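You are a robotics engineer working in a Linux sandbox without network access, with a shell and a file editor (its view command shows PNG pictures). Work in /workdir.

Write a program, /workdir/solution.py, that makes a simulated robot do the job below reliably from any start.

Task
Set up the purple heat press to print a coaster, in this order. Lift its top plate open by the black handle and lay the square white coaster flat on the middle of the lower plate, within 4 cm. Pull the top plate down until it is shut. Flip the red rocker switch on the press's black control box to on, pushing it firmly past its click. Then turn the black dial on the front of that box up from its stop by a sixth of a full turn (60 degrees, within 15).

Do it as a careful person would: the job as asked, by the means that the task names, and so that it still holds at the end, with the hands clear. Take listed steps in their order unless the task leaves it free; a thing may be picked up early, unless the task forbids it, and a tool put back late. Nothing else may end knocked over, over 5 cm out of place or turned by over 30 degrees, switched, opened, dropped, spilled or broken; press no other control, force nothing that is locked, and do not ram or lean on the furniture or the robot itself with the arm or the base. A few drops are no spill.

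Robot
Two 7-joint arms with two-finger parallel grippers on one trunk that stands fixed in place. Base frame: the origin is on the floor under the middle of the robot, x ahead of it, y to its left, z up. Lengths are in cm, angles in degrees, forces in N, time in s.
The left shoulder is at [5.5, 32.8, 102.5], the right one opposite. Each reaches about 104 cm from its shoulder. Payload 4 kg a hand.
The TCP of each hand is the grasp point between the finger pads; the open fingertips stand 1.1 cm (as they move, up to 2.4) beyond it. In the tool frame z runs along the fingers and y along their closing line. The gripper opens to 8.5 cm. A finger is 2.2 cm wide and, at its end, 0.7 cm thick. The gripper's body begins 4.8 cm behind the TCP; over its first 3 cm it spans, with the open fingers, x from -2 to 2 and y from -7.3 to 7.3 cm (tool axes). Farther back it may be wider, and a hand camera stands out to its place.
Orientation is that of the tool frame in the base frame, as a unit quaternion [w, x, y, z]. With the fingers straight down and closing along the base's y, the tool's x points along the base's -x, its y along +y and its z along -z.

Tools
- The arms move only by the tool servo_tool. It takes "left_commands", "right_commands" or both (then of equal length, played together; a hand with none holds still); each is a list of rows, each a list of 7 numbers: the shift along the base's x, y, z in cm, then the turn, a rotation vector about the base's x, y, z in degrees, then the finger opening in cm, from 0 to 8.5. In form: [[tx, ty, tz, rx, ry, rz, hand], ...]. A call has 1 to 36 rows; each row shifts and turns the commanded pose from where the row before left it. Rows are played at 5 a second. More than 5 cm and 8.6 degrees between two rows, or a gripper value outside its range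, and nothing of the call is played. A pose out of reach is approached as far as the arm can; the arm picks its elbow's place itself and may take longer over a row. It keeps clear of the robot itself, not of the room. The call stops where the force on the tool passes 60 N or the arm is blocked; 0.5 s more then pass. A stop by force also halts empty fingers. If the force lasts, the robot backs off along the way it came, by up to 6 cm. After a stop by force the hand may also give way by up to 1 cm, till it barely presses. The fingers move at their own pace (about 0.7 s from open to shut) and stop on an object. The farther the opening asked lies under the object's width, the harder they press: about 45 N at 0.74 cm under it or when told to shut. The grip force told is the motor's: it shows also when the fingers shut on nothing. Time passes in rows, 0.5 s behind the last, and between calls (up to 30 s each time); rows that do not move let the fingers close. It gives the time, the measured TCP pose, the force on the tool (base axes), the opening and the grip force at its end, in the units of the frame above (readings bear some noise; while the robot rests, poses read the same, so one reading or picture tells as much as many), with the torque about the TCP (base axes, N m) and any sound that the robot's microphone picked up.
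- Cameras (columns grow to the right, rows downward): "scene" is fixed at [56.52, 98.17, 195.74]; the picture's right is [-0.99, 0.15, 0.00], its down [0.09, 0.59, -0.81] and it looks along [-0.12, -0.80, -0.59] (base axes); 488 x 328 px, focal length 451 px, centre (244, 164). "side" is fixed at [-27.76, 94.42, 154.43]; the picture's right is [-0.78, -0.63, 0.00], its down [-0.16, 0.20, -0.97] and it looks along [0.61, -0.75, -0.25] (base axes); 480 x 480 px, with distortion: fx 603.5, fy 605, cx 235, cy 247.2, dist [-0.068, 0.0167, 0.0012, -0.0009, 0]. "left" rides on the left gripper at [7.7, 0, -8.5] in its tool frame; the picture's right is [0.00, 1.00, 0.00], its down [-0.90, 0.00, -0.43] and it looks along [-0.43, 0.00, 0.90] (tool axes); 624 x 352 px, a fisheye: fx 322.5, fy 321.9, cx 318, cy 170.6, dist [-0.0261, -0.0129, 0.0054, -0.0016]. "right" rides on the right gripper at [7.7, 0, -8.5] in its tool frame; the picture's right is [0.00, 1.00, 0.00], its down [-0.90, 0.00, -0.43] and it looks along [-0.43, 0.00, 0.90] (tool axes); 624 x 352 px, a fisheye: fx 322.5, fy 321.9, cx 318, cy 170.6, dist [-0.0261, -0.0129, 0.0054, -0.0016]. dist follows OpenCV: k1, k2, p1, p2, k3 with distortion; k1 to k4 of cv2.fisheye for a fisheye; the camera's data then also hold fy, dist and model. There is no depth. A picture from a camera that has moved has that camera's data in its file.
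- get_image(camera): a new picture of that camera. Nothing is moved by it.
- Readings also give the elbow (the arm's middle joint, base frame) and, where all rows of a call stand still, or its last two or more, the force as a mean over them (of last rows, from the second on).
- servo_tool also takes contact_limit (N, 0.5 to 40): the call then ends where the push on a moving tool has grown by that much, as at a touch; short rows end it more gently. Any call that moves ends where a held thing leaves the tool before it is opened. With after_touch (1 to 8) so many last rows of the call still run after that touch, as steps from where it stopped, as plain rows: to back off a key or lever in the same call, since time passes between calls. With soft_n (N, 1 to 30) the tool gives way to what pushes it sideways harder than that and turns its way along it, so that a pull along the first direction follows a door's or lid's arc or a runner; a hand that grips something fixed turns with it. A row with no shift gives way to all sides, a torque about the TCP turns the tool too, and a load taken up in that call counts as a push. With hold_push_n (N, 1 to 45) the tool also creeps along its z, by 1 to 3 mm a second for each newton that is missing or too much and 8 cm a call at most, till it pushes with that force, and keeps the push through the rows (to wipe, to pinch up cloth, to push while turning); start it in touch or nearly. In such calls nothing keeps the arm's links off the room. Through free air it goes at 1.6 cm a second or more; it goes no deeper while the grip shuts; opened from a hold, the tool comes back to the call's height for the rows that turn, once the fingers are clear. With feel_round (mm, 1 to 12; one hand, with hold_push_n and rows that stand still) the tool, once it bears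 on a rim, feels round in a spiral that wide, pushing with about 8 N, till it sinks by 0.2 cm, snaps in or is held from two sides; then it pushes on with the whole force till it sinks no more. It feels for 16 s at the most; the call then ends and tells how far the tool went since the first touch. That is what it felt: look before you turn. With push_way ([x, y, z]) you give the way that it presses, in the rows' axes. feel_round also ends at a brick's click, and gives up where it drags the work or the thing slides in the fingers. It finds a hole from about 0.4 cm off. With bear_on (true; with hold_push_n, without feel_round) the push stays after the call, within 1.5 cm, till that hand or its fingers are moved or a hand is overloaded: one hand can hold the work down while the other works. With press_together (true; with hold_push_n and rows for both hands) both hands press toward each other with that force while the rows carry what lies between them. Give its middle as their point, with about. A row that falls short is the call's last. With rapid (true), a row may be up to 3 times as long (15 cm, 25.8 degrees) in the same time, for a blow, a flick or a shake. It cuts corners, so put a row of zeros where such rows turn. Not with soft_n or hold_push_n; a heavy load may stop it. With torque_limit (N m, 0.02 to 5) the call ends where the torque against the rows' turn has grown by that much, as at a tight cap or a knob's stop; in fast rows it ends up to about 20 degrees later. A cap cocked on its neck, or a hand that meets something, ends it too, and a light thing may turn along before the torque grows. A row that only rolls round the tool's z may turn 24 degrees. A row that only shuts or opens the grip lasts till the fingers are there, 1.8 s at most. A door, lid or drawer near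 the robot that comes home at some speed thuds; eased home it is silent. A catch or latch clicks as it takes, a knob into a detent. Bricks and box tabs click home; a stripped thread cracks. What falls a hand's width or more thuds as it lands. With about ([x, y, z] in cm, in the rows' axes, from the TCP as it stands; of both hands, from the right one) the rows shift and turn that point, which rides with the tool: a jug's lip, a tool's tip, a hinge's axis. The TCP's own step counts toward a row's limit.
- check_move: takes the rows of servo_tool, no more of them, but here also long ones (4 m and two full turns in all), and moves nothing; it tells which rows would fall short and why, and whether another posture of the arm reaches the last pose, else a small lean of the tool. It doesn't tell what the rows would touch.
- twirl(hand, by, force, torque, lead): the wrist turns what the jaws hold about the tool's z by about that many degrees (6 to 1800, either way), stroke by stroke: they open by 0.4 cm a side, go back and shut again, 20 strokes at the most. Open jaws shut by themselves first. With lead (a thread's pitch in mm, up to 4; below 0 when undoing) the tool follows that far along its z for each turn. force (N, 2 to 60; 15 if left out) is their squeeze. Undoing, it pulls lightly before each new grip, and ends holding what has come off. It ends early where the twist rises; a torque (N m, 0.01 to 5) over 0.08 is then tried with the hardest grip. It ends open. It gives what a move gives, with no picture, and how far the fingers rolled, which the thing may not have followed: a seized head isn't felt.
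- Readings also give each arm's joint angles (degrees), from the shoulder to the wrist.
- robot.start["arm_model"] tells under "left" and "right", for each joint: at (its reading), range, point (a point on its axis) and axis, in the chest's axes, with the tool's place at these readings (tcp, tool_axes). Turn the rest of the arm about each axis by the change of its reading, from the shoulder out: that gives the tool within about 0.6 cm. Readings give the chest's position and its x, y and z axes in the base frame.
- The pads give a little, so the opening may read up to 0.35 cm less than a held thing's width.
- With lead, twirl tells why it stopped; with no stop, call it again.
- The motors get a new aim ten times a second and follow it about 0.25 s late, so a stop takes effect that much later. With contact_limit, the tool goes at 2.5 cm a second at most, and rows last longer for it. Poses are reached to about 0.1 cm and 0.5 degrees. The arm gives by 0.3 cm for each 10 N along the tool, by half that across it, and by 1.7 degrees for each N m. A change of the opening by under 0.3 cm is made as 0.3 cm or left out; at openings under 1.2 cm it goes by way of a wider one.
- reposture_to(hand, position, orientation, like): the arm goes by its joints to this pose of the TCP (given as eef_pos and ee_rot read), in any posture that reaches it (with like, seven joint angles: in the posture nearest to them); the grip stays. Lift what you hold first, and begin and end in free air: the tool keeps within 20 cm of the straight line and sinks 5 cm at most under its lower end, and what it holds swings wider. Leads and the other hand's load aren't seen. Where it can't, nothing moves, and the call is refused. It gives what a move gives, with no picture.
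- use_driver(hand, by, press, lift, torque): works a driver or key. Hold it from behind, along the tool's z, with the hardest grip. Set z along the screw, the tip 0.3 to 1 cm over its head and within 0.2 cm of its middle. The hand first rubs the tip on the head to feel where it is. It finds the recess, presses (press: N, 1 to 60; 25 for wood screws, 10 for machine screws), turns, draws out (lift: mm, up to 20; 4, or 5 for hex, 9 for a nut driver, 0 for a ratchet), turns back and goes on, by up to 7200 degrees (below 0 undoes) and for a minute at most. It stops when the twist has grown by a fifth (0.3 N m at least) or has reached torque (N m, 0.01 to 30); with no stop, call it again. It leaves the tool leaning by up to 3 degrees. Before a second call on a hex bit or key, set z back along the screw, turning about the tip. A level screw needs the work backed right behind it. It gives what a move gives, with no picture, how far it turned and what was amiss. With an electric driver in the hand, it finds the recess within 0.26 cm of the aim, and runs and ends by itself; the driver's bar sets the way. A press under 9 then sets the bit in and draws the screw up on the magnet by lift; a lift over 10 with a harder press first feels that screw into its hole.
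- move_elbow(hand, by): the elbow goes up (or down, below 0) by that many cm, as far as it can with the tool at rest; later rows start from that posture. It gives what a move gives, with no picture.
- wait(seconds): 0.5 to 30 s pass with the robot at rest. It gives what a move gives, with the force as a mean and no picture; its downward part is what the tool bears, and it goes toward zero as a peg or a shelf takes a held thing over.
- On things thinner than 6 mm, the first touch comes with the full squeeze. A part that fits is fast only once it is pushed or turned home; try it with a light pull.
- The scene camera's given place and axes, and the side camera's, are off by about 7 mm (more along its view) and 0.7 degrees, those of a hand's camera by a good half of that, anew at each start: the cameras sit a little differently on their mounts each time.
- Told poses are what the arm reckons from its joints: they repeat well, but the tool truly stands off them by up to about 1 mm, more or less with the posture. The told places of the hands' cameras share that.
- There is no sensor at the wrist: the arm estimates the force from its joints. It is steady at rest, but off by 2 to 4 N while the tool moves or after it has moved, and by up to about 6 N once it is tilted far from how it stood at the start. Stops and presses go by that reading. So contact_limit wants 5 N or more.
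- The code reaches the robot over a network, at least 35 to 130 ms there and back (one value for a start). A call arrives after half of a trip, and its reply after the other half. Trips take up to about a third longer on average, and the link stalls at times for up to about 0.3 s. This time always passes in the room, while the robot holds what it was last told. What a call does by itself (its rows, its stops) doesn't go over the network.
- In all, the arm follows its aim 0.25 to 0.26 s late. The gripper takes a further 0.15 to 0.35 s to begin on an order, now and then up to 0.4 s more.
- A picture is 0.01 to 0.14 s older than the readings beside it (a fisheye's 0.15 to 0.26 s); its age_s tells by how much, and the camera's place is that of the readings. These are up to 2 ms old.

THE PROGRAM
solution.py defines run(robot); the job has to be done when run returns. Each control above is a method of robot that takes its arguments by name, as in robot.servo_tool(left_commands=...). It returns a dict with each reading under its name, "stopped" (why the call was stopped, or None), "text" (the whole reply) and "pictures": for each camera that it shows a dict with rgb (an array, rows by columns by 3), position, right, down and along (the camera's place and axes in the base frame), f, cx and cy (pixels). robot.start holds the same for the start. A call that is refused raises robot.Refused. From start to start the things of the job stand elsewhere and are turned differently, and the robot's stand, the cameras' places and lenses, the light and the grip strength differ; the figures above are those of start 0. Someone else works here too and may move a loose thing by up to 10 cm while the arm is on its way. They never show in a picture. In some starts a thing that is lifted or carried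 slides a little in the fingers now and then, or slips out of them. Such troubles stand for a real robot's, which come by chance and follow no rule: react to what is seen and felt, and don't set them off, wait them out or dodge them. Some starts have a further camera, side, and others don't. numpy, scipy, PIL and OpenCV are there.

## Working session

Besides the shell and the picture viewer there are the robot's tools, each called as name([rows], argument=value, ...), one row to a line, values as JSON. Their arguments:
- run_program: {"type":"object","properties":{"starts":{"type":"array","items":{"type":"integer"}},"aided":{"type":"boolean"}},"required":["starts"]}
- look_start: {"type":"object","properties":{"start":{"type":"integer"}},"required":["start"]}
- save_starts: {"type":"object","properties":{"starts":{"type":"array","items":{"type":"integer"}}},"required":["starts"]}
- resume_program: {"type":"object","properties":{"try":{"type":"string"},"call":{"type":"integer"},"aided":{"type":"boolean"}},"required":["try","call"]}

Start 0 reads:
time: 0.0
left_eef_pos: [37.41, 33.49, 112.91]
left_ee_rot: [0.001, 0.0, 1.0, -0.001]
left_contact_force: [0.0, 0.0, 0.0]
left_torque: [0.0, 0.0, 0.0]
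left_grip_width: 8.53
left_gripper_force: 0.0
left_joint angles: [-109.4, -21.5, -76.8, 89.9, -21.1, 94.9, -148.3]
left_elbow: [10.29, 17.61, 141.39]
right_eef_pos: [37.38, -33.53, 112.95]
right_ee_rot: [0.001, 0.0, 1.0, 0.0]
right_contact_force: [0.0, 0.0, 0.0]
right_torque: [0.0, 0.0, 0.0]
right_grip_width: 8.53
right_gripper_force: 0.0
right_joint angles: [-109.7, -22.0, -76.3, 89.9, -21.5, 95.2, -147.6]
right_elbow: [10.61, -17.3, 141.29]
chest position: [-0.01, 0.0, 102.47]
chest axes: [[1.0, 0.0, 0.0], [0.0, 1.0, 0.0], [0.0, 0.0, 1.0]]
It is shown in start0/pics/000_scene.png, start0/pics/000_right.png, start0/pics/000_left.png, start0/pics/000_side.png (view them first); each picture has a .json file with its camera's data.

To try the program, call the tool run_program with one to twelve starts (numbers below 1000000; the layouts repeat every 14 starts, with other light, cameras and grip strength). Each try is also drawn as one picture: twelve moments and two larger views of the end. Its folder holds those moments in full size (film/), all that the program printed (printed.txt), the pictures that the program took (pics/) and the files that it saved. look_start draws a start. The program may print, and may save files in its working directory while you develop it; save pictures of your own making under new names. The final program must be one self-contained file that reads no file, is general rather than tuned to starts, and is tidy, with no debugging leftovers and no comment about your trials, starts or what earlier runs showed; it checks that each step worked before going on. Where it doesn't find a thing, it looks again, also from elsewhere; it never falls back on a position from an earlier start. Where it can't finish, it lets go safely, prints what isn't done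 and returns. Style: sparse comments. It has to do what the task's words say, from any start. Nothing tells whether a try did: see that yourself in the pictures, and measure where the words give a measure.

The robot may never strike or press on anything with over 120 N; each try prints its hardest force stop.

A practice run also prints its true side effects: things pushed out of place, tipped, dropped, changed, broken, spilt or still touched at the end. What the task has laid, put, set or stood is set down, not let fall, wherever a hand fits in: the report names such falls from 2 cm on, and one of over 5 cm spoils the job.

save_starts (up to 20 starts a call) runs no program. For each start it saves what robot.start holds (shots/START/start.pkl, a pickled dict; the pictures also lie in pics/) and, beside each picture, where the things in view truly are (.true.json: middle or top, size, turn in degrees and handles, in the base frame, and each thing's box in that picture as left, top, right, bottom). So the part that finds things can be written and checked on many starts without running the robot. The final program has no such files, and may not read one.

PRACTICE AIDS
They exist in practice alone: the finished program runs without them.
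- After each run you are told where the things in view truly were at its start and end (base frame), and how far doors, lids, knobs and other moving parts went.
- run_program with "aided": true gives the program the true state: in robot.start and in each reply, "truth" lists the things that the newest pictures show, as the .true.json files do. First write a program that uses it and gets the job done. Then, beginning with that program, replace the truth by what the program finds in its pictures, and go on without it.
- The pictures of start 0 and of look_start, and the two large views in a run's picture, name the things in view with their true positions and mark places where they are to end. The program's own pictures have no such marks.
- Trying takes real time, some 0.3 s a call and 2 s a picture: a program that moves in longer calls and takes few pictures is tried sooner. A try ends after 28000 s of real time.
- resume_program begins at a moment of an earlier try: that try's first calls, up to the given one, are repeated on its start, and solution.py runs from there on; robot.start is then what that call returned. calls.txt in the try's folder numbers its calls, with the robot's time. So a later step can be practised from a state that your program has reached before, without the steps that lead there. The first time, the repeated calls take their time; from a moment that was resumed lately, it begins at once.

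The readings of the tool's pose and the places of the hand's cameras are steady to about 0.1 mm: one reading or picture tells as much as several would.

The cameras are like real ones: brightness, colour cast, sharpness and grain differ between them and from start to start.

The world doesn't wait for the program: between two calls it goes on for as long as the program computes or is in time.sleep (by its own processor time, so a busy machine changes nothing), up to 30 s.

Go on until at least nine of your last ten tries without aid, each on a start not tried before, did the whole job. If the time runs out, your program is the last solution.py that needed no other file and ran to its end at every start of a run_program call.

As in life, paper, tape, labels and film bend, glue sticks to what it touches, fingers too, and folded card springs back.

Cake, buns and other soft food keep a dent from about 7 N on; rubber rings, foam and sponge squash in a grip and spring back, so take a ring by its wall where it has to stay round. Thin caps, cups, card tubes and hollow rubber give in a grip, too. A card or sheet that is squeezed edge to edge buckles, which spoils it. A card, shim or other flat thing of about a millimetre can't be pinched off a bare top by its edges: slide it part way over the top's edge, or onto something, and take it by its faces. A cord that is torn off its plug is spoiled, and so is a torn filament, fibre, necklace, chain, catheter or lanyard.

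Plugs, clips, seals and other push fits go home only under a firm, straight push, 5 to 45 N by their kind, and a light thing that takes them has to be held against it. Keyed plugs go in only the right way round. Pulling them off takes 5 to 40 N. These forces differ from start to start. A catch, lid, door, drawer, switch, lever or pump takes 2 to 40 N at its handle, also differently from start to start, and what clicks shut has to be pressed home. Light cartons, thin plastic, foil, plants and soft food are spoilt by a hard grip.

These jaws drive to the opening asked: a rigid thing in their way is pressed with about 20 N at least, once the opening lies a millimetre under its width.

```bash
cd /workdir; ls -laR . | head -50; cat start0/pics/*.json; nproc; python3 -V; python3 -c "import cv2, scipy, numpy; print(cv2.__version__, scipy.__version__, numpy.__version__)"
```

```text
.:
total 16
drwxr-xr-x  4 agent agent 4096 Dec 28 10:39 .
drwxr-xr-x 22 root  root  4096 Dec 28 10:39 ..
drwxr-xr-x  2 agent agent 4096 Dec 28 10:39 pics
drwxr-xr-x  3 agent agent 4096 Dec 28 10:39 start0

./pics:
total 8
drwxr-xr-x 2 agent agent 4096 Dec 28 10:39 .
drwxr-xr-x 4 agent agent 4096 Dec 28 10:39 ..

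./start0:
total 12
drwxr-xr-x 3 agent agent 4096 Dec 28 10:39 .
drwxr-xr-x 4 agent agent 4096 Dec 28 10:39 ..
drwxr-xr-x 2 agent agent 4096 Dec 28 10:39 pics

./start0/pics:
total 1080
drwxr-xr-x 2 agent agent   4096 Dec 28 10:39 .
drwxr-xr-x 3 agent agent   4096 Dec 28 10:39 ..
-rw-r--r-- 1 agent agent    267 Jan  1  1970 000_left.json
-rw-r--r-- 1 agent agent 311447 Jan  1  1970 000_left.png
-rw-r--r-- 1 agent agent    272 Jan  1  1970 000_right.json
-rw-r--r-- 1 agent agent 259735 Jan  1  1970 000_right.png
-rw-r--r-- 1 agent agent    195 Jan  1  1970 000_scene.json
-rw-r--r-- 1 agent agent 206273 Jan  1  1970 000_scene.png
-rw-r--r-- 1 agent agent    274 Jan  1  1970 000_side.json
-rw-r--r-- 1 agent agent 293866 Jan  1  1970 000_side.png
{"position": [29.75, 33.45, 121.39], "right": [0.0, 1.0, 0.001], "down": [0.9023, -0.0004, 0.4312], "along": [0.4312, 0.0009, -0.9023], "f": 322.5, "cx": 318.0, "cy": 170.6, "fy": 321.9, "dist": [-0.0261, -0.0129, 0.0054, -0.0016], "model": "fisheye", "age_s": 0.196}{"position": [29.75, -33.65, 121.27], "right": [-0.0006, 1.0, 0.0015], "down": [0.9026, -0.0002, 0.4304], "along": [0.4304, 0.0015, -0.9026], "f": 322.5, "cx": 318.0, "cy": 170.6, "fy": 321.9, "dist": [-0.0261, -0.0129, 0.0054, -0.0016], "model": "fisheye", "age_s": 0.22}{"position": [56.52, 98.17, 195.74], "right": [-0.9887, 0.1499, 0.0], "down": [0.0889, 0.5865, -0.8051], "along": [-0.1207, -0.796, -0.5932], "f": 450.6, "cx": 244.0, "cy": 164.0, "age_s": 0.027}{"position": [-27.76, 94.42, 154.43], "right": [-0.7752, -0.6317, 0.0], "down": [-0.161, 0.1975, -0.967], "along": [0.6109, -0.7496, -0.2548], "f": 603.5, "cx": 235.0, "cy": 247.2, "fy": 605.0, "dist": [-0.068, 0.0167, 0.0012, -0.0009, 0], "model": "radial", "age_s": 0.051}2
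Python 3.13.15
4.12.0 1.16.1 2.3.5
```

View /workdir/start0/pics/000_scene.png

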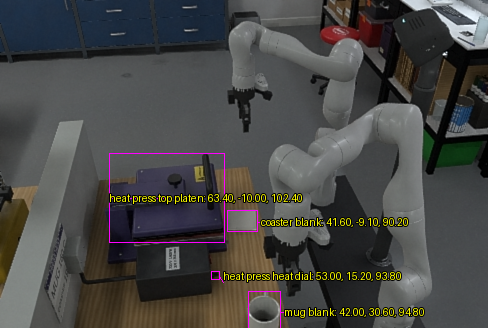

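View /workdir/start0/pics/000_right.png

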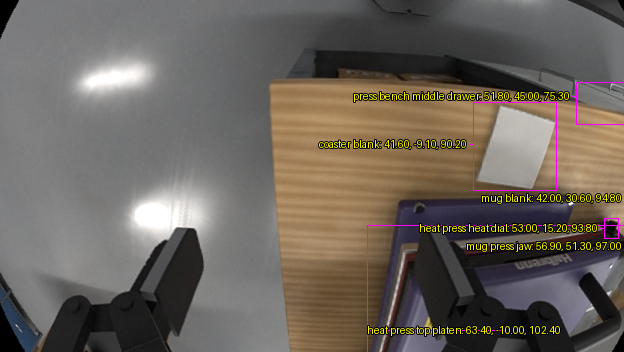

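View /workdir/start0/pics/000_left.png

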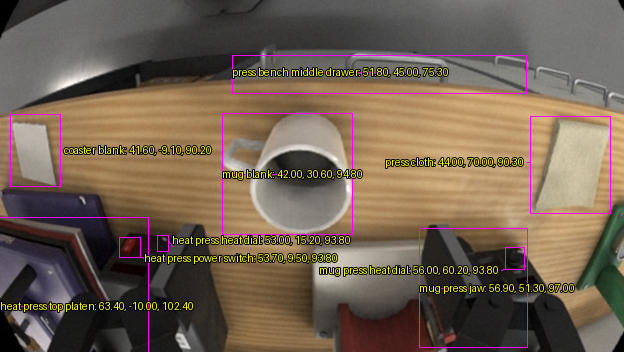

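View /workdir/start0/pics/000_side.png

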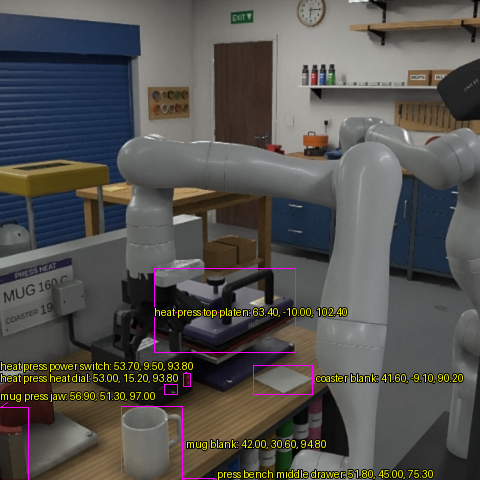

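save_starts(starts=[0,1,2,3,4,5,6,7,8,9,10,11,12,13,14,15,16,17,18,19])

```text
shots/0: start.pkl, pics/000_scene.true.json, pics/000_right.true.json, pics/000_left.true.json, pics/000_side.true.json
shots/1: start.pkl, pics/000_scene.true.json, pics/000_right.true.json, pics/000_left.true.json, pics/000_side.true.json
shots/2: start.pkl, pics/000_scene.true.json, pics/000_right.true.json, pics/000_left.true.json, pics/000_side.true.json
shots/3: start.pkl, pics/000_scene.true.json, pics/000_right.true.json, pics/000_left.true.json, pics/000_side.true.json
shots/4: start.pkl, pics/000_scene.true.json, pics/000_right.true.json, pics/000_left.true.json, pics/000_side.true.json
shots/5: start.pkl, pics/000_scene.true.json, pics/000_right.true.json, pics/000_left.true.json, pics/000_side.true.json
shots/6: start.pkl, pics/000_scene.true.json, pics/000_right.true.json, pics/000_left.true.json, pics/000_side.true.json
shots/7: start.pkl, pics/000_scene.true.json, pics/000_right.true.json, pics/000_left.true.json, pics/000_side.true.json
shots/8: start.pkl, pics/000_scene.true.json, pics/000_right.true.json, pics/000_left.true.json, pics/000_side.true.json
shots/9: start.pkl, pics/000_scene.true.json, pics/000_right.true.json, pics/000_left.true.json, pics/000_side.true.json
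shots/10: start.pkl, pics/000_scene.true.json, pics/000_right.true.json, pics/000_left.true.json, pics/000_side.true.json
shots/11: start.pkl, pics/000_scene.true.json, pics/000_right.true.json, pics/000_left.true.json, pics/000_side.true.json
shots/12: start.pkl, pics/000_scene.true.json, pics/000_right.true.json, pics/000_left.true.json, pics/000_side.true.json
shots/13: start.pkl, pics/000_scene.true.json, pics/000_right.true.json, pics/000_left.true.json, pics/000_side.true.json
shots/14: start.pkl, pics/000_scene.true.json, pics/000_right.true.json, pics/000_left.true.json, pics/000_side.true.json
shots/15: start.pkl, pics/000_scene.true.json, pics/000_right.true.json, pics/000_left.true.json, pics/000_side.true.json
shots/16: start.pkl, pics/000_scene.true.json, pics/000_right.true.json, pics/000_left.true.json, pics/000_side.true.json
shots/17: start.pkl, pics/000_scene.true.json, pics/000_right.true.json, pics/000_left.true.json, pics/000_side.true.json
shots/18: start.pkl, pics/000_scene.true.json, pics/000_right.true.json, pics/000_left.true.json, pics/000_side.true.json
shots/19: start.pkl, pics/000_scene.true.json, pics/000_right.true.json, pics/000_left.true.json, pics/000_side.true.json
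```

```bash
cd /workdir; ls shots/0 shots/0/pics; cat shots/0/pics/000_scene.true.json; echo; cat shots/0/pics/000_left.true.json; echo; python3 -c "
import pickle
d=pickle.load(open('shots/0/start.pkl','rb'))
for k,v in d.items():
    if k=='pictures':
        for c,p in v.items(): print(c,{a:(b if a!='rgb' else b.shape) for a,b in p.items()})
    else: print(k,repr(v))
"
```

```text
shots/0:
pics
start.pkl

shots/0/pics:
000_left.json
000_left.png
000_left.true.json
000_right.json
000_right.png
000_right.true.json
000_scene.json
000_scene.png
000_scene.true.json
000_side.json
000_side.png
000_side.true.json
{"time_s": 0.0, "things": [{"name": "heat press top platen", "centre": [63.4, -10.0, 102.4], "handles": [[52.0, -10.0, 111.5]], "moves": "turns", "axis": [0.0, 1.0, 0.0], "pivot": [80.0, -10.0, 102.5], "now": -0.0, "shut_open": [0.0, 50.0], "box": [109, 153, 224, 242]}, {"name": "coaster blank", "centre": [41.6, -9.1, 90.2], "size": [9.5, 9.5, 0.5], "yaw": 172.0, "tilt": 0, "foot_top_z": [90.0, 90.5], "box": [227, 210, 257, 231]}, {"name": "heat press power switch", "centre": [53.7, 9.5, 93.8], "handles": [[53.2, 9.5, 92.9]], "moves": "turns", "axis": [0.0, -1.0, 0.0], "pivot": [53.7, 9.5, 93.8], "now": -7.0, "shut_open": [-7.0, 7.0]}, {"name": "heat press heat dial", "centre": [53.0, 15.2, 93.8], "handles": [[52.4, 15.2, 93.8]], "moves": "turns", "axis": [1.0, 0.0, 0.0], "pivot": [54.0, 15.2, 93.8], "now": -0.0, "shut_open": [0.0, 120.0], "box": [211, 271, 219, 279]}, {"name": "mug blank", "centre": [42.0, 30.6, 94.8], "size": [11.3, 7.8, 9.5], "yaw": -90.0, "tilt": 0, "foot_top_z": [90.0, 99.5], "box": [248, 291, 280, 328]}, {"name": "mug press jaw", "centre": [56.9, 51.3, 97.0], "handles": [[54.9, 56.4, 97.5]], "moves": "turns", "axis": [0.0, 0.0, -1.0], "pivot":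 [63.0, 48.6, 90.0], "now": 80.0, "shut_open": [0.0, 80.0]}, {"name": "mug press heat dial", "centre": [56.0, 60.2, 93.8], "handles": [[55.4, 60.2, 93.8]], "moves": "turns", "axis": [1.0, 0.0, 0.0], "pivot": [57.0, 60.2, 93.8], "now": -0.0, "shut_open": [0.0, 120.0]}, {"name": "press bench middle drawer", "centre": [51.8, 45.0, 75.3], "handles": [[33.5, 45.0, 77.0]], "moves": "slides", "axis": [-1.0, 0.0, 0.0], "now": 0.0, "shut_open": [0.0, 37.4]}, {"name": "press cloth", "centre": [44.0, 70.0, 90.3], "corners": [[37.5, 76.6, 90.2], [37.5, 63.6, 90.1], [50.6, 63.4, 90.1], [50.4, 76.4, 90.1]], "top_z": 91.7, "own_corners": [[50.6, 63.4, 90.1], [50.7, 64.0, 90.3], [50.3, 63.9, 90.4], [49.9, 63.5, 90.6]], "lies_open": 0.27}]}
{"time_s": 0.0, "things": [{"name": "heat press top platen", "centre": [63.4, -10.0, 102.4], "handles": [[52.0, -10.0, 111.5]], "moves": "turns", "axis": [0.0, 1.0, 0.0], "pivot": [80.0, -10.0, 102.5], "now": -0.0, "shut_open": [0.0, 50.0], "box": [-28, 217, 148, 401]}, {"name": "coaster blank", "centre": [41.6, -9.1, 90.2], "size": [9.5, 9.5, 0.5], "yaw": 172.0, "tilt": 0, "foot_top_z": [90.0, 90.5], "box": [10, 114, 60, 186]}, {"name": "heat press power switch", "centre": [53.7, 9.5, 93.8], "handles": [[53.2, 9.5, 92.9]], "moves": "turns", "axis": [0.0, -1.0, 0.0], "pivot": [53.7, 9.5, 93.8], "now": -7.0, "shut_open": [-7.0, 7.0], "box": [119, 237, 140, 257]}, {"name": "heat press heat dial", "centre": [53.0, 15.2, 93.8], "handles": [[52.4, 15.2, 93.8]], "moves": "turns", "axis": [1.0, 0.0, 0.0], "pivot": [54.0, 15.2, 93.8], "now": -0.0, "shut_open": [0.0, 120.0], "box": [157, 235, 168, 251]}, {"name": "mug blank", "centre": [42.0, 30.6, 94.8], "size": [11.3, 7.8, 9.5], "yaw": -90.0, "tilt": 0, "foot_top_z": [90.0, 99.5], "box": [222, 113, 352, 234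]}, {"name": "mug press jaw", "centre": [56.9, 51.3, 97.0], "handles": [[54.9, 56.4, 97.5]], "moves": "turns", "axis": [0.0, 0.0, -1.0], "pivot": [63.0, 48.6, 90.0], "now": 80.0, "shut_open": [0.0, 80.0], "box": [419, 228, 527, 347]}, {"name": "mug press heat dial", "centre": [56.0, 60.2, 93.8], "handles": [[55.4, 60.2, 93.8]], "moves": "turns", "axis": [1.0, 0.0, 0.0], "pivot": [57.0, 60.2, 93.8], "now": -0.0, "shut_open": [0.0, 120.0], "box": [505, 247, 524, 269]}, {"name": "press bench middle drawer", "centre": [51.8, 45.0, 75.3], "handles": [[33.5, 45.0, 77.0]], "moves": "slides", "axis": [-1.0, 0.0, 0.0], "now": 0.0, "shut_open": [0.0, 37.4], "box": [232, 55, 526, 93]}, {"name": "press cloth", "centre": [44.0, 70.0, 90.3], "corners": [[37.5, 76.6, 90.2], [37.5, 63.6, 90.1], [50.6, 63.4, 90.1], [50.4, 76.4, 90.1]], "top_z": 91.7, "own_corners": [[50.6, 63.4, 90.1], [50.7, 64.0, 90.3], [50.3, 63.9, 90.4], [49.9, 63.5, 90.6]], "lies_open": 0.27, "box": [530, 116, 610, 213]}]}
stopped None
text 'time: 0.0\nleft_eef_pos: [37.41, 33.49, 112.91]\nleft_ee_rot: [0.001, 0.0, 1.0, -0.001]\nleft_contact_force: [0.0, 0.0, 0.0]\nleft_torque: [0.0, 0.0, 0.0]\nleft_grip_width: 8.53\nleft_gripper_force: 0.0\nleft_joint angles: [-109.4, -21.5, -76.8, 89.9, -21.1, 94.9, -148.3]\nleft_elbow: [10.29, 17.61, 141.39]\nright_eef_pos: [37.38, -33.53, 112.95]\nright_ee_rot: [0.001, 0.0, 1.0, 0.0]\nright_contact_force: [0.0, 0.0, 0.0]\nright_torque: [0.0, 0.0, 0.0]\nright_grip_width: 8.53\nright_gripper_force: 0.0\nright_joint angles: [-109.7, -22.0, -76.3, 89.9, -21.5, 95.2, -147.6]\nright_elbow: [10.61, -17.3, 141.29]\nchest position: [-0.01, 0.0, 102.47]\nchest axes: [[1.0, 0.0, 0.0], [0.0, 1.0, 0.0], [0.0, 0.0, 1.0]]'
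time 0.0
left_eef_pos [37.41, 33.49, 112.91]
left_ee_rot [0.001, 0.0, 1.0, -0.001]
left_contact_force [0.0, 0.0, 0.0]
left_torque [0.0, 0.0, 0.0]
left_grip_width 8.53
left_gripper_force 0.0
left_joint angles [-109.4, -21.5, -76.8, 89.9, -21.1, 94.9, -148.3]
left_elbow [10.29, 17.61, 141.39]
right_eef_pos [37.38, -33.53, 112.95]
right_ee_rot [0.001, 0.0, 1.0, 0.0]
right_contact_force [0.0, 0.0, 0.0]
right_torque [0.0, 0.0, 0.0]
right_grip_width 8.53
right_gripper_force 0.0
right_joint angles [-109.7, -22.0, -76.3, 89.9, -21.5, 95.2, -147.6]
right_elbow [10.61, -17.3, 141.29]
chest position [-0.01, 0.0, 102.47]
chest axes [[1.0, 0.0, 0.0], [0.0, 1.0, 0.0], [0.0, 0.0, 1.0]]
scene {'position': array([ 56.52,  98.17, 195.74]), 'right': array([-0.9887,  0.1499,  0.    ]), 'down': array([ 0.0889,  0.5865, -0.8051]), 'along': array([-0.1207, -0.796 , -0.5932]), 'f': 450.6, 'cx': 244.0, 'cy': 164.0, 'age_s': 0.027, 'rgb': (328, 488, 3)}
right {'position': array([ 29.75, -33.65, 121.27]), 'right': array([-6.0e-04,  1.0e+00,  1.5e-03]), 'down': array([ 9.026e-01, -2.000e-04,  4.304e-01]), 'along': array([ 0.4304,  0.0015, -0.9026]), 'f': 322.5, 'cx': 318.0, 'cy': 170.6, 'fy': 321.9, 'dist': array([-0.0261, -0.0129,  0.0054, -0.0016]), 'model': 'fisheye', 'age_s': 0.22, 'rgb': (352, 624, 3)}
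left {'position': array([ 29.75,  33.45, 121.39]), 'right': array([0.   , 1.   , 0.001]), 'down': array([ 9.023e-01, -4.000e-04,  4.312e-01]), 'along': array([ 4.312e-01,  9.000e-04, -9.023e-01]), 'f': 322.5, 'cx': 318.0, 'cy': 170.6, 'fy': 321.9, 'dist': array([-0.0261, -0.0129,  0.0054, -0.0016]), 'model': 'fisheye', 'age_s': 0.196, 'rgb': (352, 624, 3)}
side {'position': array([-27.76,  94.42, 154.43]), 'right': array([-0.7752, -0.6317,  0.    ]), 'down': array([-0.161 ,  0.1975, -0.967 ]), 'along': array([ 0.6109, -0.7496, -0.2548]), 'f': 603.5, 'cx': 235.0, 'cy': 247.2, 'fy': 605.0, 'dist': array([-0.068 ,  0.0167,  0.0012, -0.0009,  0.    ]), 'model': 'radial', 'age_s': 0.051, 'rgb': (480, 480, 3)}
arm_model {'left': {'at': [-109.44, -21.46, -76.83, 89.85, -21.07, 94.86, -148.32], 'range': [[-175.0, 175.0], [-126.0, 126.0], [-175.0, 175.0], [2.0, 145.0], [-175.0, 175.0], [-117.0, 117.0], [-175.0, 175.0]], 'point': [[6.0, 33.0, -12.84], [5.49, 32.82, 0.0], [7.45, 25.35, 19.58], [10.34, 17.59, 38.93], [28.35, 28.0, 40.49], [37.34, 33.53, 41.4], [37.38, 33.49, 24.66]], 'axis': [[0.0, 0.0, -1.0], [-0.943, -0.3328, 0.0], [0.1218, -0.3451, 0.9306], [-0.5164, 0.7787, 0.3563], [0.8479, 0.5231, 0.0858], [-0.5249, 0.8512, -0.002], [0.002, -0.0011, -1.0]], 'slides': [False, False, False, False, False, False, False], 'tcp': [37.41, 33.48, 10.45], 'tool_axes': [[-1.0, 0.0004, -0.002], [0.0004, 1.0, -0.0011], [0.002, -0.0011, -1.0]]}, 'right': {'at': [-109.72, -22.01, -76.28, 89.87, -21.49, 95.16, -147.58], 'range': [[-175.0, 175.0], [-126.0, 126.0], [-175.0, 175.0], [2.0, 145.0], [-175.0, 175.0], [-117.0, 117.0], [-175.0, 175.0]], 'point': [[6.0, -33.0, -12.84], [5.49, -32.82, 0.0], [7.55, -25.18, 19.5], [10.55, -17.27, 38.78], [28.41, -27.91, 40.44], [37.32, -33.55, 41.41], [37.35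, -33.54, 24.66]], 'axis': [[0.0, 0.0, 1.0], [0.9413, -0.3374, 0.0], [-0.1265, -0.3528, -0.9271], [0.5271, 0.7679, -0.3641], [-0.8406, 0.5339, -0.091], [0.5361, 0.8442, 0.0008], [-0.0014, 0.0, 1.0]], 'slides': [False, False, False, False, False, False, False], 'tcp': [37.37, -33.53, 10.46], 'tool_axes': [[-1.0, -0.0001, -0.0014], [-0.0001, 1.0, 0.0], [0.0014, 0.0, -1.0]]}}
```

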